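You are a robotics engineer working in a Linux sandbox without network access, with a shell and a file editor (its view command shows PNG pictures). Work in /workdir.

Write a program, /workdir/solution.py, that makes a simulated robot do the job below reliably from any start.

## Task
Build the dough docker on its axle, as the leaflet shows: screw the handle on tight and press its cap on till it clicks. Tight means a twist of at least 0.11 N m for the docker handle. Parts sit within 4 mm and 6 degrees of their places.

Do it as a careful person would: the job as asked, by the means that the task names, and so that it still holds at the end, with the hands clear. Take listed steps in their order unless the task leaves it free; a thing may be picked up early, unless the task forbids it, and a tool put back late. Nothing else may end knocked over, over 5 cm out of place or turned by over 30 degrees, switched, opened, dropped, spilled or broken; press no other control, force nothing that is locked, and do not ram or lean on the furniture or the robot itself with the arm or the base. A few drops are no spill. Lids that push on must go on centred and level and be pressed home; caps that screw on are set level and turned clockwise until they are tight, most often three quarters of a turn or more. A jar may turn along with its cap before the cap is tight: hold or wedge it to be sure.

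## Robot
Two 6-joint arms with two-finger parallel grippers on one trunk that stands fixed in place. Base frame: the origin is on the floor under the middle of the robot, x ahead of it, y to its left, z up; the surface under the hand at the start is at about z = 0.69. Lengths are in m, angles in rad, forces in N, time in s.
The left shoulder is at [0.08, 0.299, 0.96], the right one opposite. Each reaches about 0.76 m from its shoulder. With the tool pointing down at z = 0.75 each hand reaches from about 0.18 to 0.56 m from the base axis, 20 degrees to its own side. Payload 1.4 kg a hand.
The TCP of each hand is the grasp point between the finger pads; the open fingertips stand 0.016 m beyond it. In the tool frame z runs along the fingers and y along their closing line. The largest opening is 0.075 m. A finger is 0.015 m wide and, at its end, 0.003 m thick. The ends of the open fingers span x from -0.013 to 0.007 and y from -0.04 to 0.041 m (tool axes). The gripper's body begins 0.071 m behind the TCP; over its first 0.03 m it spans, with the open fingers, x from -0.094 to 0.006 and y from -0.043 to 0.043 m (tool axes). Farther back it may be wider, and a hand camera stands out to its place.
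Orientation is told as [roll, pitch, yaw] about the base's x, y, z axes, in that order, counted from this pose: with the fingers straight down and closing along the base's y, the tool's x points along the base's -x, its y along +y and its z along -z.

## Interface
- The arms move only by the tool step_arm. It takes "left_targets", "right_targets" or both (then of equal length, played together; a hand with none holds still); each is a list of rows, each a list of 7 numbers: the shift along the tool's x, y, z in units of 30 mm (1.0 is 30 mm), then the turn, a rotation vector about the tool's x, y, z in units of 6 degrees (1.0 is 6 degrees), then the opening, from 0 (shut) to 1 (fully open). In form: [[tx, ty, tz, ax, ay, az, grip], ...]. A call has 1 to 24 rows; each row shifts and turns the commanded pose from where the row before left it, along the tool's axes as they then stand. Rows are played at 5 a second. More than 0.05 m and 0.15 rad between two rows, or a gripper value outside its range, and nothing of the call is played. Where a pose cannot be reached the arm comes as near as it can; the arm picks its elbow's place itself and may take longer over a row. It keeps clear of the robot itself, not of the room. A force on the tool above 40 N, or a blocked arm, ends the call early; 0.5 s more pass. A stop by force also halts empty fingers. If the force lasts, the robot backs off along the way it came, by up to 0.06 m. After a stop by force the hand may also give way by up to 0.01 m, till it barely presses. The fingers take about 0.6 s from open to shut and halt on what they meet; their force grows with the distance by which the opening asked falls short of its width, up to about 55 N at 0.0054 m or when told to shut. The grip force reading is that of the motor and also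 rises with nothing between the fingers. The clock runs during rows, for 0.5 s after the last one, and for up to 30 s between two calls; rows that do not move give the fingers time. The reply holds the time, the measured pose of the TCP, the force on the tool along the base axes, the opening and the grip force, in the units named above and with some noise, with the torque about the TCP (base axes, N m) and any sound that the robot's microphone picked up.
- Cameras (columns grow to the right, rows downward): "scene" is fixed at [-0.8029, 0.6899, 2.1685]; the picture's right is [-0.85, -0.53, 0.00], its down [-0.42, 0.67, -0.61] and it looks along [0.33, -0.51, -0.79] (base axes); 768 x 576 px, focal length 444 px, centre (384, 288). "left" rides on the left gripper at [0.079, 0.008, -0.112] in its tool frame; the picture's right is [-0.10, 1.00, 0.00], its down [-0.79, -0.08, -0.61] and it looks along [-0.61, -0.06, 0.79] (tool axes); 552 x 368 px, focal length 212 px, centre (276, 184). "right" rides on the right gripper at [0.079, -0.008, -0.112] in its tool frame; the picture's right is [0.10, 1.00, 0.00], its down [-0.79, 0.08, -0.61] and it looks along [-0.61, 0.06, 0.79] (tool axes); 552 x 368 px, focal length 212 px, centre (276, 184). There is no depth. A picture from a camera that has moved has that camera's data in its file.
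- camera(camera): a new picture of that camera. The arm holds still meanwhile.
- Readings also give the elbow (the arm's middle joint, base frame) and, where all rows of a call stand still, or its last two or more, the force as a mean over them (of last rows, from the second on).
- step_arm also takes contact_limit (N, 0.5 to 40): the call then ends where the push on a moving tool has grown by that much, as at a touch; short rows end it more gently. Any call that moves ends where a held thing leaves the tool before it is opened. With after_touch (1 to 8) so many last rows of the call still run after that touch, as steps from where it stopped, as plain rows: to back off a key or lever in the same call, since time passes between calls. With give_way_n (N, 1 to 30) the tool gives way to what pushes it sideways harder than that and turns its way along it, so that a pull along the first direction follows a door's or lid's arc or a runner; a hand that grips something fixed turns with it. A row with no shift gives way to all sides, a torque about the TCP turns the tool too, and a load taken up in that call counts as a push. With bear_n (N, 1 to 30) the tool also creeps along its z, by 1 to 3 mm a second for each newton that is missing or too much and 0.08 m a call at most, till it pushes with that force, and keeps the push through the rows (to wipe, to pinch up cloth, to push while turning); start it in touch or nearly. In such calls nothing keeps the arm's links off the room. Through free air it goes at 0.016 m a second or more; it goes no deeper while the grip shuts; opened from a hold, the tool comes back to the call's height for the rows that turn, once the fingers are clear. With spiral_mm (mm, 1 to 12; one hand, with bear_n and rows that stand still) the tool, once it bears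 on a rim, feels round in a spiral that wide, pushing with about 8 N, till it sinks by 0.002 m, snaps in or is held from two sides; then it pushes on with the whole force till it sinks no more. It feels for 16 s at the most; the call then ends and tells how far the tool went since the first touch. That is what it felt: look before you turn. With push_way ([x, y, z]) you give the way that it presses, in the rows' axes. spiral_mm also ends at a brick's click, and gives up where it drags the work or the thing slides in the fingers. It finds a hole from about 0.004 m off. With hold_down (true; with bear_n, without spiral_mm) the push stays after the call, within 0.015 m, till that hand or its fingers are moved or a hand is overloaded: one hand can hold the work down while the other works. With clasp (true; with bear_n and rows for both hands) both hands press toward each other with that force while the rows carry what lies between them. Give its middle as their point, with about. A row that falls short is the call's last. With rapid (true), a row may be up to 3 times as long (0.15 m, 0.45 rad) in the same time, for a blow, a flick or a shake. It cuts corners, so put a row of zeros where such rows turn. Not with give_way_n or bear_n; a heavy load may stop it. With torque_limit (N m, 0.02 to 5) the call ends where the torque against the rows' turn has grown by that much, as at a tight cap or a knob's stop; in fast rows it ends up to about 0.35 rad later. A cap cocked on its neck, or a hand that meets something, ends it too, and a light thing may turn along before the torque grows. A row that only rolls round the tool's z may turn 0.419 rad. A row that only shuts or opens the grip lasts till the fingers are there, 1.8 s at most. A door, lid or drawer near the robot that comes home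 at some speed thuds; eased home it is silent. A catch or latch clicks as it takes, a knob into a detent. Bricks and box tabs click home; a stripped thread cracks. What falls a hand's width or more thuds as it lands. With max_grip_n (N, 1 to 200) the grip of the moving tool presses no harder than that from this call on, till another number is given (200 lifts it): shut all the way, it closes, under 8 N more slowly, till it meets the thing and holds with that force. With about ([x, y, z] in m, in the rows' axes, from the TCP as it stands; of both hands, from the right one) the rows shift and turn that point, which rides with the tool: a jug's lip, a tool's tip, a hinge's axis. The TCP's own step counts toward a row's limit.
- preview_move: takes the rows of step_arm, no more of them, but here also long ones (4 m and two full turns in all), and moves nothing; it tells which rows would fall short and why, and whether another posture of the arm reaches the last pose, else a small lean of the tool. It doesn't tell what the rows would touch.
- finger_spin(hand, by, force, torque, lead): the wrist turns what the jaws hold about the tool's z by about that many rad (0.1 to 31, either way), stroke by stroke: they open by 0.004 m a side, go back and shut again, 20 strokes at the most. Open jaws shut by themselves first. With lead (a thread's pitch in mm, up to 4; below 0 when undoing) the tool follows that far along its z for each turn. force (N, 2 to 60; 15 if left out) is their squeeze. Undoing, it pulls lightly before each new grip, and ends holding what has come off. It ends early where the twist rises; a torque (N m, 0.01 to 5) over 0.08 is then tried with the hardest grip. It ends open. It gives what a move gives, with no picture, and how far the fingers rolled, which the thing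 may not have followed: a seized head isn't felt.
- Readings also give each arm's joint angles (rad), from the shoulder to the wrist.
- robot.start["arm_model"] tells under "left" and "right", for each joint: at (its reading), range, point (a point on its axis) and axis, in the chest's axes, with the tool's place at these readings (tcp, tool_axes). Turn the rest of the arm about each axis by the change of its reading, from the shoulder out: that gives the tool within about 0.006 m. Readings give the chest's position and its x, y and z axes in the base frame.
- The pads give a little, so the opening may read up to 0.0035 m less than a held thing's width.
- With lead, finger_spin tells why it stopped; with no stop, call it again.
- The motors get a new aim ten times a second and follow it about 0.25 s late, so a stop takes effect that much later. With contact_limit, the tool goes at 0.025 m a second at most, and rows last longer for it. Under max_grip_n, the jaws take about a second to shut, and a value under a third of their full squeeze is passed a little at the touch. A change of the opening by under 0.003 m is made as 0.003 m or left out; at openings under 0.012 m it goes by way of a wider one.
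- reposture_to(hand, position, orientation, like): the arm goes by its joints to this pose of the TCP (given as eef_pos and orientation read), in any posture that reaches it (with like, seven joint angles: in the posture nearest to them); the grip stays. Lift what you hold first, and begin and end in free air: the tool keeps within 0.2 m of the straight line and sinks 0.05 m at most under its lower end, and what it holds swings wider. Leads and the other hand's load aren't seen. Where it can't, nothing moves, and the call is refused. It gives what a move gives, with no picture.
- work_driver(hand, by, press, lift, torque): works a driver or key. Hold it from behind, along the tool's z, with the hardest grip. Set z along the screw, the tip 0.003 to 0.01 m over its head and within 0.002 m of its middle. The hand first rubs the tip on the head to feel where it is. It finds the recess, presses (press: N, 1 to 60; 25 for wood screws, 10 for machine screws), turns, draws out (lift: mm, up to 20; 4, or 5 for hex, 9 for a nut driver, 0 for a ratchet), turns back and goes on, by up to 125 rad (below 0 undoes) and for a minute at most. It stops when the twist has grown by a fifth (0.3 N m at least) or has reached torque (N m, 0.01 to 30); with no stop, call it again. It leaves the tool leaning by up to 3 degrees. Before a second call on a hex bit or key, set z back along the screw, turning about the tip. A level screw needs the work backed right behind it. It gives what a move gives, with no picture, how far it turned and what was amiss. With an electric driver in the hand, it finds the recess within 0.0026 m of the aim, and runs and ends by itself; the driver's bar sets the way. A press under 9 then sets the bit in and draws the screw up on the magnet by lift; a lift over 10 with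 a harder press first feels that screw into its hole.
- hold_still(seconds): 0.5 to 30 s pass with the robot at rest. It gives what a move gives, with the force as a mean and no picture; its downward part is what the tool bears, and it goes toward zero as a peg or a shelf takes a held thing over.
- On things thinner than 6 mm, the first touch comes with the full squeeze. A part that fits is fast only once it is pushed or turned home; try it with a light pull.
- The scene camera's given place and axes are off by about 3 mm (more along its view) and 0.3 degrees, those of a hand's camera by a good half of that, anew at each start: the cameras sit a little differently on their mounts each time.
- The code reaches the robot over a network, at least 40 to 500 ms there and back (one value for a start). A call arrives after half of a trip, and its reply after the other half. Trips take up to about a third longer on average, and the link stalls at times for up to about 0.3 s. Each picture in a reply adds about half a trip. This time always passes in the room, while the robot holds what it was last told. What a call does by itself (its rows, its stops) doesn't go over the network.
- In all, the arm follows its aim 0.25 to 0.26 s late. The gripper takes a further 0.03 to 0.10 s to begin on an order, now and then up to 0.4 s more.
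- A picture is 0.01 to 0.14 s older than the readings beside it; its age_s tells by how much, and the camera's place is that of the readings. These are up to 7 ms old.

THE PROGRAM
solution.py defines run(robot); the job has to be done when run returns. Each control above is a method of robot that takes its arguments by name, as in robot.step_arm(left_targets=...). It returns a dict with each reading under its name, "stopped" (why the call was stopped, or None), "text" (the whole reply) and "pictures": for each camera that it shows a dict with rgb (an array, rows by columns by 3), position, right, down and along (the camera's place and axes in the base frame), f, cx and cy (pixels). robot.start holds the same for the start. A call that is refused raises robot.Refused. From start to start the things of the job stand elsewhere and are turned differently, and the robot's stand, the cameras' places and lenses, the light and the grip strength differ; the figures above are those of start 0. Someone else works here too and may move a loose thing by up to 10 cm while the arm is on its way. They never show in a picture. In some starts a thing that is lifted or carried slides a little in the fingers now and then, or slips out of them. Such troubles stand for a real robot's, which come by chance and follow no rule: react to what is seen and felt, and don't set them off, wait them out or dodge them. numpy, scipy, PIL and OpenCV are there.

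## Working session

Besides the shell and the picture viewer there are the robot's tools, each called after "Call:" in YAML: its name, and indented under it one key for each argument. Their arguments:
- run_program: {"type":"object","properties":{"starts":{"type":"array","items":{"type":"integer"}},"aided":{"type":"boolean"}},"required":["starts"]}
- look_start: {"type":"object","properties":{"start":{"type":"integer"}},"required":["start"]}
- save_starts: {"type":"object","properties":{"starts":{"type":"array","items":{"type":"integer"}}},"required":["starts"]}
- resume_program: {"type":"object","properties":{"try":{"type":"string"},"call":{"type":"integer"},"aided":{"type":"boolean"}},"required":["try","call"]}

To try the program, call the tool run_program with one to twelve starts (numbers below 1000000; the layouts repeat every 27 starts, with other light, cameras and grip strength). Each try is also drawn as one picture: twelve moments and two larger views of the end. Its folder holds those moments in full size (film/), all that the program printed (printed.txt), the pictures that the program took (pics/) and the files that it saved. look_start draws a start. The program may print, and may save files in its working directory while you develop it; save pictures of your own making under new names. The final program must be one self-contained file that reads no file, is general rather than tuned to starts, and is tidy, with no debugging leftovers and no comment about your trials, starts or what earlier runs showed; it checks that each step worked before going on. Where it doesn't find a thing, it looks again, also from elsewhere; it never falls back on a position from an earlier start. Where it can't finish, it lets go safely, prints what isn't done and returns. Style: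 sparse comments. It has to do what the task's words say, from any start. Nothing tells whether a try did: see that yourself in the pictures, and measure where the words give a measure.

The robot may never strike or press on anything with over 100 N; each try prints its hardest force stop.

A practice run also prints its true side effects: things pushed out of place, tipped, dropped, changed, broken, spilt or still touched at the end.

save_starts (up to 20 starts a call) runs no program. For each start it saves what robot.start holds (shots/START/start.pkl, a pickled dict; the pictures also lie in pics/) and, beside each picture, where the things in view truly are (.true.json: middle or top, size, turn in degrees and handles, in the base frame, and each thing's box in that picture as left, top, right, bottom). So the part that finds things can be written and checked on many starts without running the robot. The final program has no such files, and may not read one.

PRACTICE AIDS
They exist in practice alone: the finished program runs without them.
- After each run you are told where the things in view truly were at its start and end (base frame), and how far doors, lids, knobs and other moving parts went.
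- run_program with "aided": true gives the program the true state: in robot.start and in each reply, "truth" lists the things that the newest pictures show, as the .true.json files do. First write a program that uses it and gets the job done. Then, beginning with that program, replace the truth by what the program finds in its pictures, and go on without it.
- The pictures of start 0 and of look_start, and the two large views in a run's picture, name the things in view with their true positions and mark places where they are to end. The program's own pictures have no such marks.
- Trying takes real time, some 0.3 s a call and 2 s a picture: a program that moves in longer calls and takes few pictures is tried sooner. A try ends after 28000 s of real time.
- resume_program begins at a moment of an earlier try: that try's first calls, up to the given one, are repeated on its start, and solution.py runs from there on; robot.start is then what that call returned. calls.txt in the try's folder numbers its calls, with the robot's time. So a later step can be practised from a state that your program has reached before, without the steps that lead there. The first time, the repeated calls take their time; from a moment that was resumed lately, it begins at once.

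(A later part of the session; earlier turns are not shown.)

```bash
cd /workdir; ls; ls dev; wc -l dev/*.py; cat dev/mk.sh; cat dev/core.py
```

```text
__pycache__
dev
pics
runs
shots
solution.py
start0
core.py
crops.py
e1.py
e2.py
e3.py
e4.py
harness.py
job.py
lib0.py
map.py
mk.sh
mont.py
pics.py
rec.py
replay.py
room.py
solid.py
vis.py
vis0.py
vis1.py
x1.py
x1b.py
x2.py
x3.py
   274 dev/core.py
    17 dev/crops.py
    21 dev/e1.py
    28 dev/e2.py
    43 dev/e3.py
    29 dev/e4.py
    47 dev/harness.py
   453 dev/job.py
    68 dev/lib0.py
   187 dev/map.py
    17 dev/mont.py
    15 dev/pics.py
    30 dev/rec.py
    24 dev/replay.py
   121 dev/room.py
   114 dev/solid.py
   240 dev/vis.py
    95 dev/vis0.py
   201 dev/vis1.py
   132 dev/x1.py
   117 dev/x1b.py
    25 dev/x2.py
    95 dev/x3.py
  2393 total
#!/bin/bash
cd /workdir/dev; cat core.py map.py vis.py solid.py room.py rec.py "$@" > ../solution.py; python3 -m py_compile ../solution.py
"""Build the dough docker: thread flanges, wheels and spacers on the axle, screw the handle on, press the cap home."""
import itertools
from functools import cached_property

import cv2
import numpy as np
from scipy.spatial.transform import Rotation

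BOARD = 0.702
# Heights of the block's top, the axle's collar, its shoulder and its tip.
BLOCK, COLLAR, SHOULDER, TIP = BOARD + np.array([0.045, 0.0725, 0.205, 0.217])
UP = np.array([0.0, 0.0, 1.0])
DOWN = np.diag([-1.0, 1.0, -1.0])
OPENING = 0.075


class Trouble(Exception):
    """A step did not work."""


class Dropped(Trouble):
    """The held thing is gone."""


def rot(v):
    return cv2.Rodrigues(np.asarray(v, float))[0]


def turn_of(R):
    return Rotation.from_matrix(R).as_rotvec()


def cross(a, b):
    return a[..., [1, 2, 0]] * b[..., [2, 0, 1]] - a[..., [2, 0, 1]] * b[..., [1, 2, 0]]


def norm(v):
    return np.linalg.norm(v, axis=-1)


def wrap(angle, period=2 * np.pi):
    return (angle + period / 2) % period - period / 2


def heading(yaw):
    return np.array([np.cos(yaw), np.sin(yaw), 0.0])


def tool(yaw, lean):
    """Tool axes with a level closing line and the fingers leaning toward the heading."""
    return rot([0, 0, yaw]) @ rot([0, -lean, 0]) @ DOWN


def camera_axes(shot):
    u, _, v = np.linalg.svd(np.array([shot['right'], shot['down'], shot['along']]).T)
    return u @ v


class Arm:
    """One arm: its kinematics, a learnt model of where the hand truly is, and moves that lead the joints' friction."""

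    JOINTS = [0, 1, 3, 4, 5, 6]
    FRICTION = np.array([5.5, 23, 18, 17, 14, 16]) * 1e-3
    BACKLASH = np.array([-2.2, -1.2, 0, -0.8, -2.7, -3.3]) * 1e-3
    TERMS = 54

    def __init__(self, robot, side):
        self.robot, self.side = robot, side
        start = robot.start
        model = start['arm_model'][side]
        chest, origin = np.array(start['chest axes']).T, np.array(start['chest position'])
        self.zero = np.array(model['at'])[self.JOINTS]
        self.limits = np.array(model['range'])[self.JOINTS]
        self.points = np.array(model['point'])[self.JOINTS] @ chest.T + origin
        axes = np.array(model['axis'])[self.JOINTS] @ chest.T
        self.axes = axes / norm(axes)[:, None]
        self.tcp = chest @ np.array(model['tcp']) + origin
        self.tcp_axes = rot(turn_of(chest @ np.array(model['tool_axes']).T))
        shot = start['pictures'][side]
        self.eye = (np.array(shot['position']) - self.tcp) @ self.tcp_axes
        self.eye_axes = self.tcp_axes.T @ camera_axes(shot)
        self.base = self.points[0]
        self.theta = np.zeros(self.TERMS)
        self.band = self.FRICTION.copy()
        self.lead, self.play = np.zeros(6), np.zeros(6)
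        self.q, self.grip, self.held, self.covered = self.zero.copy(), 1.0, None, [None]
        self.read(start)

    def chain(self, q):
        """Tool pose, Jacobian and joint places for the readings q."""
        R, t = np.eye(3), np.zeros(3)
        points, axes = np.empty((6, 3)), np.empty((6, 3))
        for i in range(6):
            points[i], axes[i] = R @ self.points[i] + t, R @ self.axes[i]
            R = R @ rot(self.axes[i] * (q[i] - self.zero[i]))
            t = points[i] - R @ self.points[i]
        p = R @ self.tcp + t
        return p, R @ self.tcp_axes, np.vstack([cross(axes, p - points).T, axes.T]), points

    def model(self, q, play=0.0):
        """True tool pose, Jacobian, true camera pose and that pose's change with each learnt term."""
        p, R, J, P = self.chain(q)
        masses = np.array([1.0, 1.0, 0.4, 0.35, 0.6])
        centres = np.array([(P[1] + P[2]) / 2, (P[2] + P[3]) / 2, P[4], P[5], p + R @ [-0.04, 0, -0.09]])
        arms = np.triu(np.ones((6, 6)))[:, 1:, None] * (centres - P[:, None])
        load = 9.81 * (J[3:].T * cross(masses @ arms, -UP)).sum(1)
        swing = q - [0, 0.7, 1.4, 0.8, 1.57, 0]
        terms = np.array([np.full(6, 0.04), 0.01 * load, 0.002 * play * np.ones(6), 0.015 * swing, 0.01 * swing ** 2])
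        p, R, J, P = self.chain(q + self.BACKLASH * play + (terms * self.theta[:30].reshape(5, 6)).sum(0))
        links = np.array([P[2] - P[1], P[3] - P[2], p - P[3]])
        eye, eye_axes = p + R @ self.eye, R @ self.eye_axes
        shifts = np.vstack([0.008 * np.eye(3), 0.003 * R.T, 0.007 * links])
        turns = np.vstack([0.012 * np.eye(3), 0.012 * R.T, 0.03 * links])
        pivots = np.vstack([[P[0]] * 3, [p] * 3, P[1:4]])
        body = np.vstack([np.hstack([shifts, 0 * shifts]), np.hstack([cross(turns, p - pivots), turns])]).T
        spin = 0.003 * eye_axes.T
        mount = np.vstack([np.hstack([0.0015 * eye_axes.T, 0 * spin]), np.hstack([cross(spin, p - eye), spin])]).T
        twist = body @ self.theta[30:48]
        p, R = p + twist[:3], rot(twist[3:]) @ R
        eye_axes = R @ self.eye_axes
        eye = p + R @ self.eye + 0.0015 * eye_axes @ self.theta[48:51]
        eye_axes = eye_axes @ rot(0.003 * self.theta[51:])
        return p, R, J, eye, eye_axes, np.hstack([J * row for row in terms] + [body, mount])

    def pose(self):
        return self.model(self.q, self.play)[:2]

    def invert(self, p, R, q, forward, margin):
        q = np.array(q, float)
        low, high = self.limits[:, 0] + margin, self.limits[:, 1] - margin
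        low[2] = 0.35
        for _ in range(25):
            at, axes, J = forward(q)[:3]
            error = np.r_[p - at, 0.2 * cv2.Rodrigues(R @ axes.T)[0].ravel()]
            if norm(error) < 2e-5:
                break
            J = J * np.array([1, 1, 1, 0.2, 0.2, 0.2])[:, None]
            step = J.T @ np.linalg.solve(J @ J.T + 2e-5 * np.eye(6), error)
            moved = np.clip(q + step * min(1, 0.5 / np.abs(step).max()), low, high)
            if np.abs(moved - q).max() < 2e-5:
                break
            q = moved
        return q, norm(error)

    def solve(self, p, R, seed=None):
        """Readings that truly put the hand at this pose, or None."""
        if seed is None:
            out = p - self.base
            seed = np.array([np.arctan2(out[1], out[0]) * self.axes[0, 2], 0.7, 1.4, 0.8, 1.57, 0])
            seed, miss = self.invert(p, R, seed, self.chain, 0.0)
            if miss > 0.02:
                return None
        q, miss = self.invert(p, R, seed, self.model, 0.07)
        return q if miss < 3e-4 and q[2] > 0.55 else None

    def read(self, reply):
        side = self.side
        R = Rotation.from_euler('xyz', reply[side + '_orientation']).as_matrix() @ DOWN
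        seed = np.array(reply[side + '_joint angles'])[self.JOINTS]
        q = self.invert(np.array(reply[side + '_eef_pos']), R, seed, self.chain, -0.1)[0]
        self.play = np.clip(self.play + (q - self.q) / 0.003, -1, 1)
        self.q, self.reply = q, reply
        self.width = reply[side + '_width']
        self.force = np.array(reply[side + '_contact_force'])
        self.torque = np.array(reply[side + '_ft_torque'])

    def rows(self, aims, grip):
        """step_arm rows that take the commanded pose through these joint aims."""
        rows, last = [], self.q + self.lead
        p, R = self.chain(last)[:2]
        for aim in aims:
            at, axes = self.chain(aim)[:2]
            parts = int(max(norm(at - p) / 0.04, norm(turn_of(R.T @ axes)) / 0.13)) + 1
            for k in range(1, parts + 1):
                at, axes = self.chain(last + (aim - last) * k / parts)[:2]
                rows.append([*map(float, (at - p) @ R / 0.03), *map(float, turn_of(R.T @ axes) / np.radians(6)), grip])
                p, R = at, axes
            last = aim
        return rows

    def send(self, rows, **options):
        for first in range(0, len(rows), 24):
            self.read(self.robot.step_arm(**{self.side + '_targets': rows[first:first + 24]}, **options))
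            if self.held and self.width < 0.6 * WIDTHS[self.held.kind]:
                kind, self.held = self.held.kind, None
                raise Dropped(f'the {kind} slipped out of the fingers')
            if self.reply['stopped']:
                return False
        return True

    def follow(self, path, rest=3, firm=1.0, pressing=False, **options):
        """Take the readings along a joint path; the command runs ahead of each joint by its friction band."""
        aims, last, lead = [], self.q, self.lead
        for q in path:
            ahead = np.where(np.abs(q - last) > 3e-4, np.sign(q - last), 0)
            reverse = (ahead != 0) & (ahead * lead < firm * self.band)
            if reverse.any():
                lead = np.where(reverse, firm * self.band * ahead, lead)
                if not aims:
                    aims.append(last + lead)
            aims.append(q + lead)
            last = q
        before, started = self.q, self.q + self.lead
        done = self.send(self.rows(aims + aims[-1:] * rest, self.grip), **options)
        moved = self.q - before
        if not done:
            self.lead = 0.5 * self.band * np.sign(aims[-1] - started)
        else:
            self.lead = aims[-1] - self.q
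            if not pressing:
                slid = (np.abs(moved) > 0.002) & (self.lead * moved > 0)
                self.lead = np.where(slid, np.sign(moved) * self.band, np.clip(self.lead, -self.band, self.band))
        return done

    def line(self, p, R, step=0.008, seed=None):
        """Joint path along the straight line from the present true pose, or None."""
        q = self.q if seed is None else seed
        at, axes = self.model(q)[:2]
        turn = turn_of(R @ axes.T)
        count = int(max(norm(p - at) / step, norm(turn) / (5 * step))) + 1
        path = []
        for k in np.arange(1, count + 1) / count:
            q = self.solve(at + k * (p - at), rot(k * turn) @ axes, q)
            if q is None:
                return None
            path.append(q)
        return path

    def glide(self, p, R, step=0.008, **options):
        path = self.line(p, R, step)
        if path is None:
            raise Trouble('a place is out of reach')
        return self.follow(path, **options)

    def move(self, p, R, step=0.008):
        """Go straight to a pose in free air."""
        for _ in range(3):
            if not self.glide(p, R, step):
                raise Trouble('the hand was stopped')
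            if norm(self.pose()[0] - p) < 0.008:
                return
        raise Trouble('the hand falls short')

    def centre(self, point, aim, within=0.0008):
        """Bring a point of the tool onto the aim, to within so much sideways, with the three big joints."""
        kick = np.zeros(3)
        for _ in range(6):
            p, R, J = self.model(self.q, self.play)[:3]
            error = aim - p - R @ point
            if norm(error[:2]) < within and abs(error[2]) < 2 * within:
                break
            step = np.linalg.solve(J[:3, :3], error)
            step[np.abs(step) < 6e-4] = 0
            before, stride = self.q, np.r_[step + kick * (kick * step > 0), 0, 0, 0]
            self.follow([before + stride / 2, before + stride], rest=1, firm=0.85)
            stuck = (self.q - before)[:3] * np.sign(step) < 0.3 * np.abs(step)
            kick = np.where(stuck, kick + 0.1 * self.band[:3] * np.sign(step), 0)
        p, R = self.pose()
        return norm((aim - p - R @ point)[:2])

    def jaws(self, width, **options):
        self.grip = float(np.clip(width / OPENING, 0, 1))
        self.send([[0.0] * 6 + [self.grip]] * 2, **options)

    def release(self, width):
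        self.held = None
        self.jaws(width)
        self.lead = np.clip(self.lead, -self.band, self.band)

    def shoot(self):
        shot = self.robot.camera(camera=self.side)['pictures'][self.side]
        R = camera_axes(shot) @ self.eye_axes.T
        q = self.invert(np.array(shot['position']) - R @ self.eye, R, self.q, self.chain, -0.1)[0]
        return Picture(shot, self, q)
```

```bash
cd /workdir; cat dev/map.py dev/vis.py
```

```text
class Picture:
    """A hand camera's picture with the pose that the arm's model gives for it."""

    FINGER = np.array([[.0045, 0, .017], [-.002, 0, .017], [.0045, .003, .017], [.005, .011, -.012], [.005, 0, -.012],
                       [-.016, 0, -.008], [-.016, .011, -.008], [.005, .028, -.034], [.005, 0, -.06],
                       [-.012, .038, -.06], [-.06, 0, -.06], [.005, .02, -.06]])

    def __init__(self, shot, arm, q):
        self.rgb = shot['rgb'].astype(np.float32)
        self.f, self.centre = shot['f'], np.array([shot['cx'], shot['cy']]) - 0.5
        self.arm, self.q, self.play = arm, q, arm.play.copy()
        self.seen, self.settled = [], False
        self.place()
        self.free = self.unmasked(arm.width)

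    @cached_property
    def edges(self):
        light = np.log(self.rgb + 8)
        return np.tanh((light - smooth(light, self.free, 2.5)) / 0.15) * self.free[..., None]

    @cached_property
    def slopes(self):
        fields = np.dstack([np.log(self.rgb + 8).mean(2), 2 * warmth(self.rgb)])
        return np.dstack(np.gradient(cv2.GaussianBlur(fields, (0, 0), 0.6), axis=(1, 0)))

    def forget(self):
        self.rgb = self.edges = self.slopes = self.free = None

    def place(self):
        self.tcp, self.tool, self.J, self.p, self.R, self.terms = self.arm.model(self.q, self.play)

    def unmasked(self, width):
        mask = np.zeros(self.rgb.shape[:2], np.uint8)
        for sign in (-1, 1):
            uv = self.pixels(self.tcp + ((self.FINGER + [0, width / 2, 0]) * [1, sign, 1]) @ self.tool.T)
            for part in (uv[:7], uv[3:]):
                cv2.fillConvexPoly(mask, cv2.convexHull(np.round(part).astype(np.int32)), 1)
        mask[255:, 105:460] = 1
        return cv2.dilate(mask, np.ones((7, 7), np.uint8)) == 0

    def hide(self, points):
        if ((points - self.p) @ self.R[:, 2]).min() > 0.01:
            hull = cv2.convexHull(np.round(np.clip(self.pixels(points), -9999, 9999)).astype(np.int32))
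            self.free = cv2.fillConvexPoly(self.free.astype(np.uint8), hull, 0) > 0

    def pixels(self, points):
        X = (np.asarray(points) - self.p) @ self.R
        return self.centre + self.f * X[..., :2] / np.maximum(X[..., 2:], 1e-3)

    def rays(self, uv):
        uv = (np.asarray(uv, float) - self.centre) / self.f
        return np.concatenate([uv, np.ones_like(uv[..., :1])], -1) @ self.R.T

    def hit(self, uv, z):
        d = self.rays(uv)
        return self.p + d * ((z - self.p[2]) / d[..., 2:])

    def shows(self, points):
        u, v = np.moveaxis(np.round(self.pixels(points)).astype(int), -1, 0)
        height, width = self.free.shape
        inside = (u >= 0) & (u < width) & (v >= 0) & (v < height)
        return inside & self.free[v % height, u % width]

    def wooden(self, points):
        u, v = np.moveaxis(np.round(self.pixels(points)).astype(int), -1, 0)
        height, width = self.free.shape
        return warmth(self.rgb[v % height, u % width]) > 0.3


class Mark:
    """A thing's place in the map."""

    def __init__(self, kind, p, spread):
        self.kind, self.p = kind, np.array(p, float)
        self.prior, self.spread = self.p.copy(), np.array(spread, float)
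        self.here, self.up, self.spin, self.hits, self.failures = True, np.eye(3), 0.0, 0, 0


class Map:
    """Fits both arms' error terms and all marks to every picture taken so far."""

    JITTER = 0.0012

    def __init__(self, arms):
        self.arms, self.marks, self.pictures = arms, [], []
        self.cover = np.eye(2 * Arm.TERMS)

    def add(self, kind, p, spread=(0.05, 0.05, 2e-4)):
        mark = Mark(kind, p, spread)
        mark.column = len(self.cover)
        self.marks.append(mark)
        self.cover = np.pad(self.cover, (0, 3))
        self.cover[-3:, -3:] = np.diag(mark.spread ** 2)
        return mark

    def of(self, kind):
        return [m for m in self.marks if m.kind == kind and m.here]

    def record(self, picture, mark, find):
        picture.seen.append((mark, find.uv, 0.6 if mark.kind in SOLIDS else 0.1 + 0.55 * find.misfit))
        mark.hits += 1
        if mark.kind in ('wheel', 'handle'):
            mark.spin = find.spin

    def keep(self, picture):
        self.pictures.append(picture)
        for old in self.pictures[-21:-20]:
            old.forget()
        self.adjust(3 if len(self.pictures) < 15 else 1)

    def expect(self, picture, marks):
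        """Pixels of the marks, their change with all unknowns, and the scatter from the joints' jitter."""
        P = np.array([m.p for m in marks])
        X = (P - picture.p) @ picture.R
        D = picture.f / X[:, 2, None, None] * (picture.R.T[:2] - X[:, :2, None] / X[:, 2, None, None] * picture.R[:, 2])
        by_twist = np.concatenate([-D, cross(D, (P - picture.tcp)[:, None])], 2).reshape(-1, 6)
        A = np.zeros((2 * len(marks), len(self.cover)))
        first = self.arms.index(picture.arm) * Arm.TERMS
        A[:, first:first + Arm.TERMS] = by_twist @ picture.terms
        for i, mark in enumerate(marks):
            A[2 * i:2 * i + 2, mark.column:mark.column + 3] = D[i]
        jitter = self.JITTER * by_twist @ picture.J
        return picture.pixels(P).ravel(), A, jitter @ jitter.T

    def adjust(self, rounds=1):
        for _ in range(rounds):
            spread = np.concatenate([np.ones(2 * Arm.TERMS)] + [m.spread for m in self.marks])
            H = np.diag(spread ** -2.0)
            g = -np.concatenate([a.theta for a in self.arms] + [m.p - m.prior for m in self.marks]) / spread ** 2
            for picture in self.pictures:
                if not picture.seen:
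                    continue
                picture.place()
                marks, uv, sigma = zip(*picture.seen)
                expected, A, jitter = self.expect(picture, marks)
                error, noise = np.ravel(uv) - expected, np.repeat(sigma, 2) ** 2
                rest = noise * np.linalg.solve(jitter + np.diag(noise), error)
                picture.error = error
                if picture.settled:
                    noise = noise * np.repeat(1 + (rest ** 2 / noise).reshape(-1, 2).sum(1) / 8, 2)
                picture.settled = True
                weighted = np.linalg.solve(jitter + np.diag(noise), A).T
                H += weighted @ A
                g += weighted @ error
            self.cover = np.linalg.inv(H)
            step = self.cover @ g
            for i, arm in enumerate(self.arms):
                arm.theta = arm.theta + step[i * Arm.TERMS:(i + 1) * Arm.TERMS]
            for mark in self.marks:
                mark.p += step[mark.column:mark.column + 3]
        for picture in self.pictures[-20:]:
            picture.place()

    def match(self, picture, finds):
        """Pairs of find and mark that agree with one another and with what is known."""
        marks = [m for m in self.marks if m.here and (m.p - picture.p) @ picture.R[:, 2] > 0.03]
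        if not marks or not finds:
            return {}
        expected, A, jitter = self.expect(picture, marks)
        cover = A @ self.cover @ A.T + 4 * jitter + np.eye(len(A))
        uv = np.array([f.uv for f in finds])
        alike = np.array([[f.kind == m.kind for m in marks] for f in finds])
        index = np.arange(len(marks))

        def gaps(mean, cover, allowed):
            blocks = cover.reshape(len(marks), 2, len(marks), 2)[index, :, index]
            d = uv[:, None] - mean.reshape(-1, 2)
            return np.where(allowed, np.einsum('fmi,mij,fmj->fm', d, np.linalg.inv(blocks), d), np.inf)

        def grow(i, j):
            mean, C, allowed, pairs, score = expected, cover, alike.copy(), {}, 0.0
            gap = gaps(mean, C, allowed)
            while gap[i, j] < 25:
                pairs[i], score = marks[j], score + 30 - gap[i, j]
                allowed[i], allowed[:, j] = False, False
                two = slice(2 * j, 2 * j + 2)
                gain = C[:, two] @ np.linalg.inv(C[two, two])
                mean, C = mean + gain @ (uv[i] - mean[two]), C - gain @ C[two] + 1e-6 * np.eye(len(C))
                gap = gaps(mean, C, allowed)
                i, j = np.unravel_index(gap.argmin(), gap.shape)
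            return score, pairs

        first = gaps(expected, cover, alike)
        seeds = [np.unravel_index(k, first.shape) for k in np.argsort(first, axis=None)[:12]]
        return max((grow(i, j) for i, j in seeds), key=lambda result: result[0])[1]


# Outer radius, bore radius and thickness of the flat parts.
SHAPES = {'wheel': (0.0171, 0.0054, 0.009), 'spacer': (0.0129, 0.0053, 0.008),
          'flange': (0.02, 0.0054, 0.009), 'cap': (0.0127, 0.0, 0.012)}
PIN_RADIUS, PIN_PITCH = 0.028, np.pi / 6


def reach_of(kind):
    return PIN_RADIUS if kind == 'wheel' else SHAPES[kind][0]


def warmth(rgb):
    return np.log((rgb[..., 0] + 8) / (rgb[..., 2] + 8))


def soft(inside, blur):
    """Share of each pixel that lies where the field is positive."""
    gy, gx = np.gradient(inside)
    return 0.5 + 0.5 * np.tanh(0.85 * inside / (np.hypot(gx, gy) + 1e-9) / blur)


def circle(radius, heights, count=16):
    return np.array([radius * heading(a) + z * UP for a in np.arange(count) * 2 * np.pi / count for z in heights])


def draw_part(kind, eye, rays, spin, blur):
    """Cover of a flat part's faces in a patch of pixels, seen from eye in the part's axes."""
    radius, bore, height = SHAPES[kind]
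    slope = (rays[..., 0] + 1j * rays[..., 1]) / np.minimum(rays[..., 2], -0.05)
    mid = eye[0] + 1j * eye[1] - eye[2] * slope
    high, low = mid + slope * height / 2, mid - slope * height / 2
    t = np.clip((high * np.conj(high - low)).real / (np.abs(high - low) ** 2 + 1e-12), 0, 1)
    top = soft(radius - np.abs(high), blur)
    side = np.maximum(soft(radius - np.abs(high + t * (low - high)), blur) - top, 0)
    faces = []
    if kind == 'wheel':
        back = np.exp(-1j * (np.round((np.angle(mid) - spin) / PIN_PITCH) * PIN_PITCH + spin))
        at, way = mid * back, slope * back
        off = np.abs(at.imag) / np.sqrt(1 + way.imag ** 2)
        out = PIN_RADIUS - at.real + way.real * way.imag * at.imag / (1 + way.imag ** 2)
        inside = np.minimum(0.001 + 0.12 * out - off, out) / np.abs(np.gradient(mid, axis=1))
        pins = (0.5 + 0.5 * np.tanh(0.85 * inside / blur)) * (1 - top) * (1 - side * soft(radius - np.abs(mid), blur))
        side = side * (1 - pins)
        faces.append(pins)
    if bore:
        hole = soft(bore - np.abs(high), blur)
        through = np.minimum(hole, soft(bore - np.abs(low), blur))
        top = top - hole
        faces += [through, hole - through]
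    return [top, side] + faces


def smooth(image, weight, sigma):
    """Local mean of the image over the weighted pixels."""
    total = np.dstack([image * weight[..., None], weight]).astype(np.float32)
    total = cv2.GaussianBlur(total, (0, 0), sigma) + 0.003 * np.float32(cv2.mean(total)[:total.shape[2]])
    return total[..., :-1] / (total[..., -1:] + 1e-9)


class Patch:
    """The unmasked pixels round some points, to be explained as coloured layers before a smooth background."""

    def __init__(self, picture, points):
        self.picture, size = picture, np.array(picture.free.shape[::-1])
        uv = picture.pixels(points)
        low = np.clip(np.floor(uv.min(0) - 3), 0, size - 3).astype(int)
        high = np.clip(np.ceil(uv.max(0) + 4), low + 3, size).astype(int)
        self.box = np.s_[low[1]:high[1], low[0]:high[0]]
        self.uv = np.dstack(np.mgrid[self.box][::-1])
        hull = np.zeros(self.uv.shape[:2], np.uint8)
        cv2.fillConvexPoly(hull, cv2.convexHull(np.round(np.clip(uv - low, -999, 999)).astype(np.int32)), 1)
        self.use = (cv2.dilate(hull, np.ones((5, 5), np.uint8)) > 0) & picture.free[self.box]
        self.size, self.image, self.rays = self.use.sum(), picture.rgb[self.box], picture.rays(self.uv)
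        self.sigma = 1.5 + 0.015 * np.sqrt(self.size)

    def draw(self, kind, p, up, spin, blur):
        return draw_part(kind, (self.picture.p - p) @ up, self.rays @ up, spin, blur)

    def explain(self, layers):
        self.ground = np.maximum(1 - sum(layers), 0)
        rest = self.image.copy()
        for cover in (layers[0], self.ground):
            rest -= cover[..., None] * smooth(self.image, np.square(cover * cover) * self.use, self.sigma)
        A, rest = np.stack([cover[self.use] for cover in layers], 1), rest[self.use]
        self.rest = rest - A @ np.linalg.solve(A.T @ A + 1e-2 * np.eye(A.shape[1]), A.T @ rest)
        return self.rest.ravel()

    def misfit(self):
        """The share of the patch's detail that the layers leave unexplained."""
        rest = np.zeros_like(self.image)
        rest[self.use] = self.rest
        left, detail = [(image - smooth(image, self.use, self.sigma))[self.use].std() for image in (rest, self.image)]
        return left / (detail + 1e-6)

    def colours(self, cover):
        return self.image[self.use & (cover >= 0.8 * cover[self.use].max())]

    def seek(self, layers, reach):
        """How well, and at which shift in pixels, the layers' edges agree best with the picture's."""
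        rows, columns = self.box
        edges = np.pad(self.picture.edges, ((reach, reach), (reach, reach), (0, 0)))
        window = edges[rows.start:rows.stop + 2 * reach, columns.start:columns.stop + 2 * reach]
        score = 0.0
        for cover in (sum(layers), layers[0]):
            cover = cover.astype(np.float32)
            pattern = cover - cv2.GaussianBlur(cover, (0, 0), 2.5)
            for channel in cv2.split(window):
                score = score + cv2.matchTemplate(channel, pattern, cv2.TM_CCORR) ** 2 / (np.square(pattern).sum() + 1)
        _, best, _, place = cv2.minMaxLoc(score)
        return best, np.array(place) - reach


def descend(residual, v, rounds=10):
    """Robust Gauss-Newton on parameters that are scaled to about a pixel each."""
    def cost(r):
        return np.sqrt(1 + (r / 10) ** 2).sum()

    v = np.array(v, float)
    r = residual(v)
    for _ in range(rounds):
        J = np.stack([(residual(v + 0.02 * e) - r) / 0.02 for e in np.eye(len(v))], 1)
        weighted = J.T / np.sqrt(1 + (r / 10) ** 2)
        step = -np.linalg.solve(weighted @ J + 1e-3 * np.eye(len(v)), weighted @ r)
        step *= min(1, 2 / (np.abs(step).max() + 1e-9))
        for stride in (2.0, 0.9, 0.3):
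            tried = residual(v + stride * step)
            if cost(tried) < cost(r):
                v, r = v + stride * step, tried
                break
        else:
            break
        if np.abs(step).max() < 0.03:
            break
    residual(v)
    return v


class Find:
    """A thing fitted to a picture near p: in its own plane, or also in distance and in tilt about a given axis."""

    def __init__(self, picture, kind, p, up=np.eye(3), reach=0.004, spin=None, depth=False, hinge=None):
        self.kind, self.p, self.up, self.spin, self.misfit = kind, p, up, spin or 0.0, 9.0
        bounds = circle(reach_of(kind) + 0.005, (-0.007, 0.007)) @ up.T
        patch = Patch(picture, p + bounds)
        if patch.size < 50:
            return
        distance = norm(p - picture.p)
        pixel = max(distance / picture.f, 0.0007)
        spins = [self.spin] if spin is not None or kind != 'wheel' else np.arange(6) * PIN_PITCH / 6
        tries = [(*patch.seek(patch.draw(kind, p, up, s, 0.9), int(reach / pixel) + 2), s) for s in spins]
        _, shift, spin = max(tries, key=lambda result: result[0])
        ray = picture.rays(picture.pixels(p) + shift)
        p = picture.p + ray * (distance / norm(ray) if depth else (p - picture.p) @ up[:, 2] / (ray @ up[:, 2]))
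        patch = self.patch = Patch(picture, p + bounds)
        if patch.size < 50:
            return
        ways = np.array([up[:, 0], up[:, 1], 3 * (p - picture.p) / distance]) * pixel

        def residual(v):
            shape = np.r_[v[2:], 0, 0]
            self.p, self.spin = p + shape[:3] @ ways, spin + 0.05 * v[1]
            self.up = up if hinge is None else rot(0.04 * shape[3] * hinge) @ up
            self.layers = patch.draw(kind, self.p, self.up, self.spin, 0.9 * np.exp(0.3 * v[0]))
            return np.r_[patch.explain(self.layers), 10 * v[0], 3 * shape[3]]

        descend(residual, np.zeros(4 + depth + (hinge is not None)))
        self.misfit, self.uv = patch.misfit(), picture.pixels(self.p)
        self.colour = np.median(patch.colours(self.layers[0]), 0)
        ground = patch.colours(patch.ground)
        self.ground = np.median(ground[warmth(ground) >= np.median(warmth(ground))], 0)

    def plausible(self, limit=0.78):
        if self.misfit > limit or warmth(self.ground) - warmth(self.colour) < 0.12:
            return False
        if self.kind == 'spacer':
            return warmth(self.colour) < -0.4
        return abs(warmth(self.colour)) < 0.4 and (self.colour.sum() < 0.6 * self.ground.sum()) == (self.kind == 'cap')


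def from_above(picture, z, cell=0.002):
    """The picture redrawn on a level plane: colours, validity and the place of each cell."""
    steps = np.arange(-0.48, 0.48, cell, dtype=np.float32)
    places = np.stack(np.meshgrid(picture.p[0] + steps, picture.p[1] + steps, [z]), -1)[:, :, 0]
    uv = picture.pixels(places).astype(np.float32)
    valid = cv2.remap(picture.free.astype(np.float32), uv, None, cv2.INTER_NEAREST) > 0
    valid &= norm(places - picture.p) < min(0.55, 3.2 * (picture.p[2] - z))
    x, y, width, height = cv2.boundingRect(valid.astype(np.uint8))
    box = np.s_[y:y + max(height, 2), x:x + max(width, 2)]
    return cv2.remap(picture.rgb, uv[box], None, cv2.INTER_LINEAR), valid[box], places[box]


def candidates(picture):
    """Places on the board where a ring of one colour stands out from the wood round it."""
    cell = 0.002
    rgb, valid, places = from_above(picture, BOARD + 0.008, cell)
    fields = (np.dstack([warmth(rgb), np.log(rgb.mean(2) + 8), np.ones(valid.shape)]) * valid[..., None]).astype(np.float32)
    distance = np.hypot(*np.mgrid[-18:19, -18:19]) * cell

    def mean(inner, outer):
        kernel = ((distance >= inner) & (distance <= outer)).astype(np.float32)
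        total = cv2.filter2D(fields, -1, kernel / kernel.sum(), borderType=cv2.BORDER_CONSTANT)
        return total[..., 0] / (total[..., 2] + 1e-3), total[..., 1] / (total[..., 2] + 1e-3), total[..., 2]

    found = []
    for kinds, ring, beyond in ((['spacer'], (0.005, 0.012), (0.016, 0.022)), (['cap'], (0, 0.012), (0.016, 0.022)),
                                (['wheel', 'flange'], (0.007, 0.018), (0.028, 0.036))):
        warm, light, share = mean(*ring)
        around, lit, shown = mean(*beyond)
        if kinds == ['spacer']:
            score = (around - warm - 0.4) * (warm < -0.15)
        elif kinds == ['cap']:
            score = (lit - light - 0.3) * (warm > -0.3) * (around - warm > 0.1)
        else:
            score = (around - warm + 0.5 * (light - lit) - 0.12) * (np.abs(warm) < 0.45) * (lit - light < 0.4)
        score = (score * (share > 0.8) * (shown > 0.55) * (around > 0.12)).astype(np.float32)
        for v, u in np.argwhere((score > 0.05) & (score == cv2.dilate(score, np.ones((19, 19), np.uint8)))):
            if all(norm(places[v, u] - other) > 0.02 for _, other in found):
                found.append((kinds, places[v, u]))
    return found


def pierced(picture, top):
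    """Whether a bore shows at this place, which tells a part from the rim of the board."""
    near = top + np.array([[x, y, 0] for x in np.arange(-3, 4) for y in np.arange(-3, 4)]) * 0.002
    uv = picture.pixels(near[:, None] + np.vstack([np.zeros(3), circle(0.011, [0], 8)])).astype(np.float32)
    light = np.log(cv2.remap(picture.rgb[..., 2], uv, None, cv2.INTER_LINEAR, borderMode=cv2.BORDER_REPLICATE) + 8)
    return (np.sort(light[:, 1:], 1)[:, 1] - light[:, 0]).max() > 0.12


def find_parts(picture, most=40, near=None):
    near = picture.p if near is None else near
    finds = []
    likely = [(kinds, top) for kinds, top in candidates(picture) if len(kinds) == 1 or pierced(picture, top)]
    for kinds, top in sorted(likely, key=lambda c: norm(c[1] - near))[:most]:
        tries = [Find(picture, k, np.r_[top[:2], BOARD + SHAPES[k][2] / 2]) for k in kinds]
        best = min(tries, key=lambda f: f.misfit)
        if best.plausible() and all(norm(best.p - f.p) > 0.015 for f in finds):
            finds.append(best)
    return finds
```

```bash
cd /workdir; cat dev/solid.py dev/room.py dev/rec.py
```

```text
def square(half, corner, heights):
    return np.array([np.sqrt(2) * (half - corner) * heading(a) + corner * heading(a + b) + z * UP
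                     for a in np.pi / 4 + np.arange(4) * np.pi / 2 for b in np.linspace(-1, 1, 4) * np.pi / 4 for z in heights])


# Convex pieces from the top down, each with the weight of its outline.
SOLIDS = {
    'handle': [(circle(0.0076, [0.035]), 1), (circle(0.0076, [0.035, 0.027]), 1), (square(0.0126, 0.0062, [0.027]), 1),
               (square(0.0126, 0.0062, [0.027, -0.029]), 1), (circle(0.012, [-0.029, -0.035]), 0.7)],
    'tip': [(np.vstack([circle(0.003, [0]), circle(0.004, [-0.002, -0.012])]), 3), (circle(0.0048, [-0.012, -0.04]), 1)],
    'block': [(circle(0.0048, [0.16, 0.0275]), 1), (circle(0.0125, [0.0275]), 1), (square(0.038, 0.0005, [0]), 0.5),
              (square(0.038, 0.0005, [0, -0.045]), 1)]}
SOLIDS['rod'] = SOLIDS['block'][:2]


def contour(picture, kind, p, axes):
    """Pixels, normals and weights along the visible outlines of a solid's pieces."""
    samples, fronts = [], []
    for points, weight in SOLIDS[kind][::1 if (picture.p - p) @ axes[:, 2] > 0 else -1]:
        uv = picture.pixels(p + points @ axes.T)
        hull = uv[cv2.convexHull(uv.astype(np.float32), returnPoints=False)[:, 0]]
        edges = np.vstack([hull[1:], hull[:1]]) - hull
        lengths = norm(edges) + 1e-9
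        inward, ends = edges[:, ::-1] * [-1, 1] / lengths[:, None], np.cumsum(lengths)
        along = (np.arange(60) + 0.5) / 60 * ends[-1]
        k = np.searchsorted(ends, along)
        at = hull[k] + edges[k] * (1 - (ends[k] - along) / lengths[k])[:, None]
        shown = np.full(60, weight * ends[-1])
        for normals, offsets in fronts:
            shown *= np.clip(-(at @ normals.T - offsets).min(1) - 0.2, 0, 1)
        fronts.append((inward, (inward * hull).sum(1)))
        samples.append(np.column_stack([at, inward[k], shown]))
    samples = np.vstack(samples).astype(np.float32)
    return samples[samples[:, 4] > 0]


def edginess(picture, samples, shifts, faint=0.04):
    """For each shift, how well the picture's edges run along the contour: 0 to 1."""
    uv = (samples[:, :2] + shifts[:, None]).astype(np.float32)
    slopes = cv2.remap(picture.slopes, uv, None, cv2.INTER_CUBIC if len(shifts) == 1 else cv2.INTER_LINEAR)
    normal, other = samples[:, 2], samples[:, 3]
    a, b, c, d = np.moveaxis(slopes, -1, 0)
    across = np.square(a * normal + c * other) + np.square(b * normal + d * other)
    sharp = np.sqrt(across) / (np.sqrt(3 * (a * a + b * b + c * c + d * d) - 2 * across) + faint)
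    free = cv2.remap(picture.free.view(np.uint8), uv, None, cv2.INTER_NEAREST)
    return np.where(free, sharp, 0.02 / (0.02 + faint)) @ samples[:, 4] / samples[:, 4].sum()


class Outline:
    """A solid fitted to a picture's edges near p: level, or with a hinge sliding along its axis and tipping about p."""

    def __init__(self, picture, kind, p, up=np.eye(3), reach=0.004, spin=None, hinge=None):
        self.kind, still = kind, np.zeros((1, 2))
        span = int(reach * picture.f / norm(p - picture.p)) + 1
        shifts = np.mgrid[-span:span + 1, -span:span + 1].reshape(2, -1).T
        shifts = shifts[norm(shifts) <= span]

        def pose(v):
            axes = up if hinge is None else rot(0.04 * v[3] * hinge) @ up
            normal = axes[:, 2] if hinge is None else cross(axes[:, 2], hinge)
            ray = picture.rays(picture.pixels(p) + v[:2])
            return picture.p + ray * ((p - picture.p) @ normal) / (ray @ normal), axes, 0.1 * v[2]

        def score(v, shifts=still, faint=0.15):
            at, axes, turn = pose(v)
            self.samples = contour(picture, kind, at, axes @ rot([0, 0, turn]))
            return edginess(picture, self.samples, shifts, faint)

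        tries = []
        for turn, tip in itertools.product(np.arange(8) * np.pi / 16 if spin is None else [spin], [0] if hinge is None else range(-8, 9)):
            scores = score(np.r_[0, 0, turn / 0.1, tip], shifts, 0.04)
            tries.append((scores.max(), np.r_[shifts[scores.argmax()], turn / 0.1, tip]))
        free = np.eye(4)[[True, True, spin is None, hinge is not None]]
        ways = [a + b for a, b in itertools.combinations([0 * free[0], *free, *-free], 2) if (a + b).any()]
        results = []
        for _, v in sorted(tries, key=lambda t: -t[0])[:2]:
            best = score(v)[0]
            for step in (0.8, 0.3, 0.1):
                for _ in range(8):
                    better, moved = max(((score(v + step * way)[0], v + step * way) for way in ways), key=lambda t: t[0])
                    if better <= best:
                        break
                    best, v = better, moved
            results.append((best, v))
        v = max(results, key=lambda t: t[0])[1]
        self.p, self.up, self.spin = pose(v)
        self.misfit, self.uv = 1 - score(v, faint=0.04)[0], picture.pixels(self.p)


def scan(pictures, kind, z, wood, taken=(), up=np.eye(3)):
    """Where a solid, wooden at these points, stands out best in all the pictures together, and by how much."""
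    cell, tile = 0.003, 20
    places = np.stack(np.meshgrid(0.12 + cell * np.arange(200), -0.6 + cell * np.arange(440), [z]), -1)[:, :, 0]
    total, count, strange = np.zeros((3, *places.shape[:2]), np.float32)
    for picture in pictures:
        shown = picture.shows(places) & (norm(places - picture.p) < 0.6)
        scores = np.zeros_like(total)
        for row, column in itertools.product(range(0, 440, tile), range(0, 200, tile)):
            box = np.s_[row:row + tile, column:column + tile]
            if shown[box].any():
                here = places[box][shown[box]]
                samples = contour(picture, kind, here.mean(0), up)[::3]
                scores[box][shown[box]] = edginess(picture, samples, picture.pixels(here) - picture.pixels(here.mean(0)))
        scores = cv2.dilate(scores, np.ones((3, 3), np.uint8))[..., None]
        total += shown * (scores - smooth(scores, shown, 6))[..., 0]
        count += shown
        strange += shown * (picture.shows(places[:, :, None] + wood) & ~picture.wooden(places[:, :, None] + wood)).mean(2)
    total = cv2.GaussianBlur(total / (count + 2), (0, 0), 0.8)
    total[strange > 0.2 * count] = 0
    for p, radius in taken:
        total[norm(places[..., :2] - p[:2]) < radius] = 0
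    return places.reshape(-1, 3)[total.argmax()], total.max()


def hand_balls(width):
    """Centres (tool axes) and radii of balls that cover the hand, fingertips first."""
    finger = np.array([[0.001, 0.002, 0.012, 0.005], [-0.005, 0.006, -0.008, 0.011], [-0.012, 0.014, -0.032, 0.02],
                       [-0.018, 0.02, -0.058, 0.022], [-0.045, 0.01, -0.06, 0.018]]) + [0, width / 2, 0, 0]
    half = np.vstack([finger, [[x, 0.028, -0.086, 0.018] for x in (-0.08, -0.045, -0.01)]])
    body = [[-0.044, 0, -0.12, 0.045], [-0.044, 0, -0.17, 0.045], [0.03, 0, -0.12, 0.03], [0.088, 0, -0.125, 0.032]]
    return np.vstack([np.stack([half, half * [1, -1, 1, 1]], 1).reshape(-1, 4), body])


def arm_balls(arm, q, width):
    """Balls over the hand, its load and the forearm: true centres, centres as read, and radii."""
    hand = np.vstack([hand_balls(width)] + ([arm.held.balls()] if arm.held else []))
    read, read_axes, _, P = arm.chain(q)
    p, R = arm.model(q)[:2]
    forearm = [P[4], P[3], 0.7 * P[3] + 0.3 * P[2], 0.4 * P[3] + 0.6 * P[2]]
    return (np.vstack([p + hand[:, :3] @ R.T, forearm]), np.vstack([read + hand[:, :3] @ read_axes.T, forearm]),
            np.r_[hand[:, 3], [0.05] * 4])


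def outside(*sides):
    """Distance from a box or post, given the distances beyond each pair of its sides."""
    sides = np.stack(np.broadcast_arrays(*sides), -1)
    return norm(np.maximum(sides, 0)) + np.minimum(sides.max(-1), 0)


class Room:
    """What the arms must keep clear of, and routes round it."""

    TUCKED = np.array([-0.15, 1.7, 1.2])

    def __init__(self, arms):
        self.arms, self.posts, self.block = arms, {}, None

    def fixed(self, points, but=()):
        """Distance of each point from the posts, the block, the leaflet and the wall."""
        x, y, z = points.T
        gaps = [outside(np.hypot(x - p[0], y - p[1]) - radius, z - top)
                for name, (p, radius, top) in self.posts.items() if name not in but]
        if self.block:
            x, y, z = ((points - self.block.p) @ rot([0, 0, self.block.spin])).T
            gaps += [outside(np.abs(x) - 0.038, np.abs(y) - 0.038, z), 0.425 - x,
                     np.max([0.45 * (z + 0.045) - 0.89 * (x - 0.225), np.abs(y) - 0.21, z - 0.215], 0)]
        else:
            gaps.append(z - TIP)
        return np.min(gaps, 0)

    def gaps(self, arm, q, width=None, but=()):
        """Each ball's distance from the things round it and the robot itself; then its height over the board."""
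        centres, read, radii = arm_balls(arm, q, width or (arm.width if arm.held else arm.grip * OPENING))
        x, y, z = read.T
        gaps = [outside(x - 0.145, np.abs(y) - 0.47, np.abs(z - 0.845) - 0.045), np.hypot(x + 0.08, y) - 0.05,
                outside(np.hypot(x - 0.06, np.abs(y) - 0.3) - 0.055, np.abs(z - 0.95) - 0.06)]
        gaps.append(self.fixed(centres, but))
        other = self.arms[arm is self.arms[0]]
        if not np.array_equal(other.covered[0], other.q):
            other.covered = (other.q, *arm_balls(other, other.q, other.width))
        gaps.append((norm(centres[:, None] - other.covered[1]) - other.covered[3]).min(1) - 0.015)
        return np.min(gaps, 0) - radii, centres[:, 2] - radii - BOARD

    def clearance(self, arm, q, **how):
        return min(g.min() for g in self.gaps(arm, q, **how))

    def vias(self, arm, start, goal):
        """Postures to go round by: over the straight way, and for an empty hand also drawn in toward the shoulder."""
        dice = np.random.default_rng(0)
        (p, R), (to, axes) = arm.model(start)[:2], arm.model(goal)[:2]
        vias = []
        for t in np.clip(dice.uniform(-0.3, 1.3, 90), 0, 1):
            at = p + t * (to - p) + dice.normal(size=3) * dice.uniform(0, 0.07)
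            at[2] = dice.uniform(at[2], max(p[2], to[2], TIP) + 0.07)
            vias.append(arm.solve(at, rot(t * turn_of(axes @ R.T)) @ R, start + t * (goal - start)))
        drawn = start + (goal - start) * np.clip(dice.uniform(-0.3, 1.3, (20 if arm.held else 120, 1)), 0, 1)
        drawn[:, 1:4] += dice.uniform(0, 1, (len(drawn), 1)) * (self.TUCKED - drawn[:, 1:4])
        drawn += dice.normal(size=drawn.shape) * [0.2, 0.15, 0.25, 0.2, 0.1, 0.1]
        vias += list(np.clip(drawn, arm.limits[:, 0] + 0.1, arm.limits[:, 1] - 0.1))
        return [q for q in vias if q is not None and q[2] > 0.5]

    def route(self, arm, start, goal, margin):
        """Corners of a short clear way in joint space, or None."""
        ends = [(q, self.clearance(arm, q) - 0.003) for q in (start, goal)]

        def clear(q):
            return self.clearance(arm, q) > min([margin] + [gap + 2 * margin * norm(q - end) for end, gap in ends])

        def passable(a, b):
            return all(clear(q) for q in np.linspace(a, b, int(np.abs(b - a).max() / 0.04) + 2))

        def length(*corners):
            return norm(np.diff(corners, axis=0) * [1, 1, 1, 0.3, 0.3, 0.3]).sum()

        if passable(start, goal):
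            return [start, goal]
        outs, backs = [], []
        for via in sorted(filter(clear, self.vias(arm, start, goal)), key=lambda q: length(start, q, goal)):
            out, back = passable(start, via), passable(goal, via)
            if out and back:
                return [start, via, goal]
            outs += [via] * out
            backs += [via] * back
        pairs = sorted(itertools.product(outs, backs), key=lambda pair: length(start, *pair, goal))
        return next(([start, a, b, goal] for a, b in pairs[:150] if passable(a, b)), None)

    def travel(self, arm, goal):
        corners = self.route(arm, arm.q, goal, 0.025) or self.route(arm, arm.q, goal, 0.012)
        if corners is None:
            raise Trouble('no clear way')
        path = []
        for a, b in zip(corners, corners[1:]):
            count = int(np.abs(b - a).max() / 0.055) + 2
            path += [a + (b - a) * (0.6 * t + 0.4 * t * t * (3 - 2 * t)) for t in np.arange(1, count + 1) / count] + [b]
        if not arm.follow(path):
            raise Trouble('the arm was stopped')
        if np.abs(arm.q - goal).max() > 0.03:
            arm.follow(np.linspace(arm.q, goal, 5)[1:])

    def park(self, arm):
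        goal = np.r_[-0.5, self.TUCKED, 1.57, 0]
        if np.abs(arm.q - goal).max() > 0.1:
            self.travel(arm, goal)


import pickle, time
class Rec:
    def __init__(s, robot):
        s._r=robot; s.start=robot.start; s.Refused=robot.Refused; s.log=[('start',{},robot.start)]; s.n=0; s.out=open('notes.txt','w')
    def __getattr__(s,n):
        f=getattr(s._r,n)
        def g(**kw):
            r=f(**kw); s.n+=1; k=dict(r)
            if r.get('pictures'):
                k['pictures']={a:dict(c,rgb=cv2.imencode('.png',c['rgb'])[1]) for a,c in r['pictures'].items()}
            if 'truth' in r and r['truth']: s.truth=r['truth']
            s.log.append((n,kw,k))
            if r.get('stopped'): s.note('STOP',n,r['stopped'])
            extra=[l for l in r.get('text','').split('\n') if l and not l.startswith(('clock','left_','right_','chest','left joints','right joints'))]
            extra=[l for l in extra if any(w in l for w in ('heard','short','stop','left the','meet'))]
            if extra and n!='camera': s.note('TEXT',n,' | '.join(extra))
            return r
        return g
    def note(s,*a):
        with np.printoptions(precision=4,suppress=True,linewidth=200):
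            print('[%d]'%s.n,*[round(float(x),4) if isinstance(x,(float,np.floating)) else x for x in a],file=s.out,flush=True)
    def truth_near(s,p):
        T=s.__dict__.get('truth') or s.start.get('truth')
        if not T: return ''
        t=min(T,key=lambda t:norm(p-t['centre']))
        return 'TRUE %s d=%s yaw %s tilt %s'%(t['name'].split()[-1],((p-t['centre'])*1e3).round(1),t['yaw'],t['tilt'])
    def save(s):
        pickle.dump(s.log,open('log.pkl','wb'))
```

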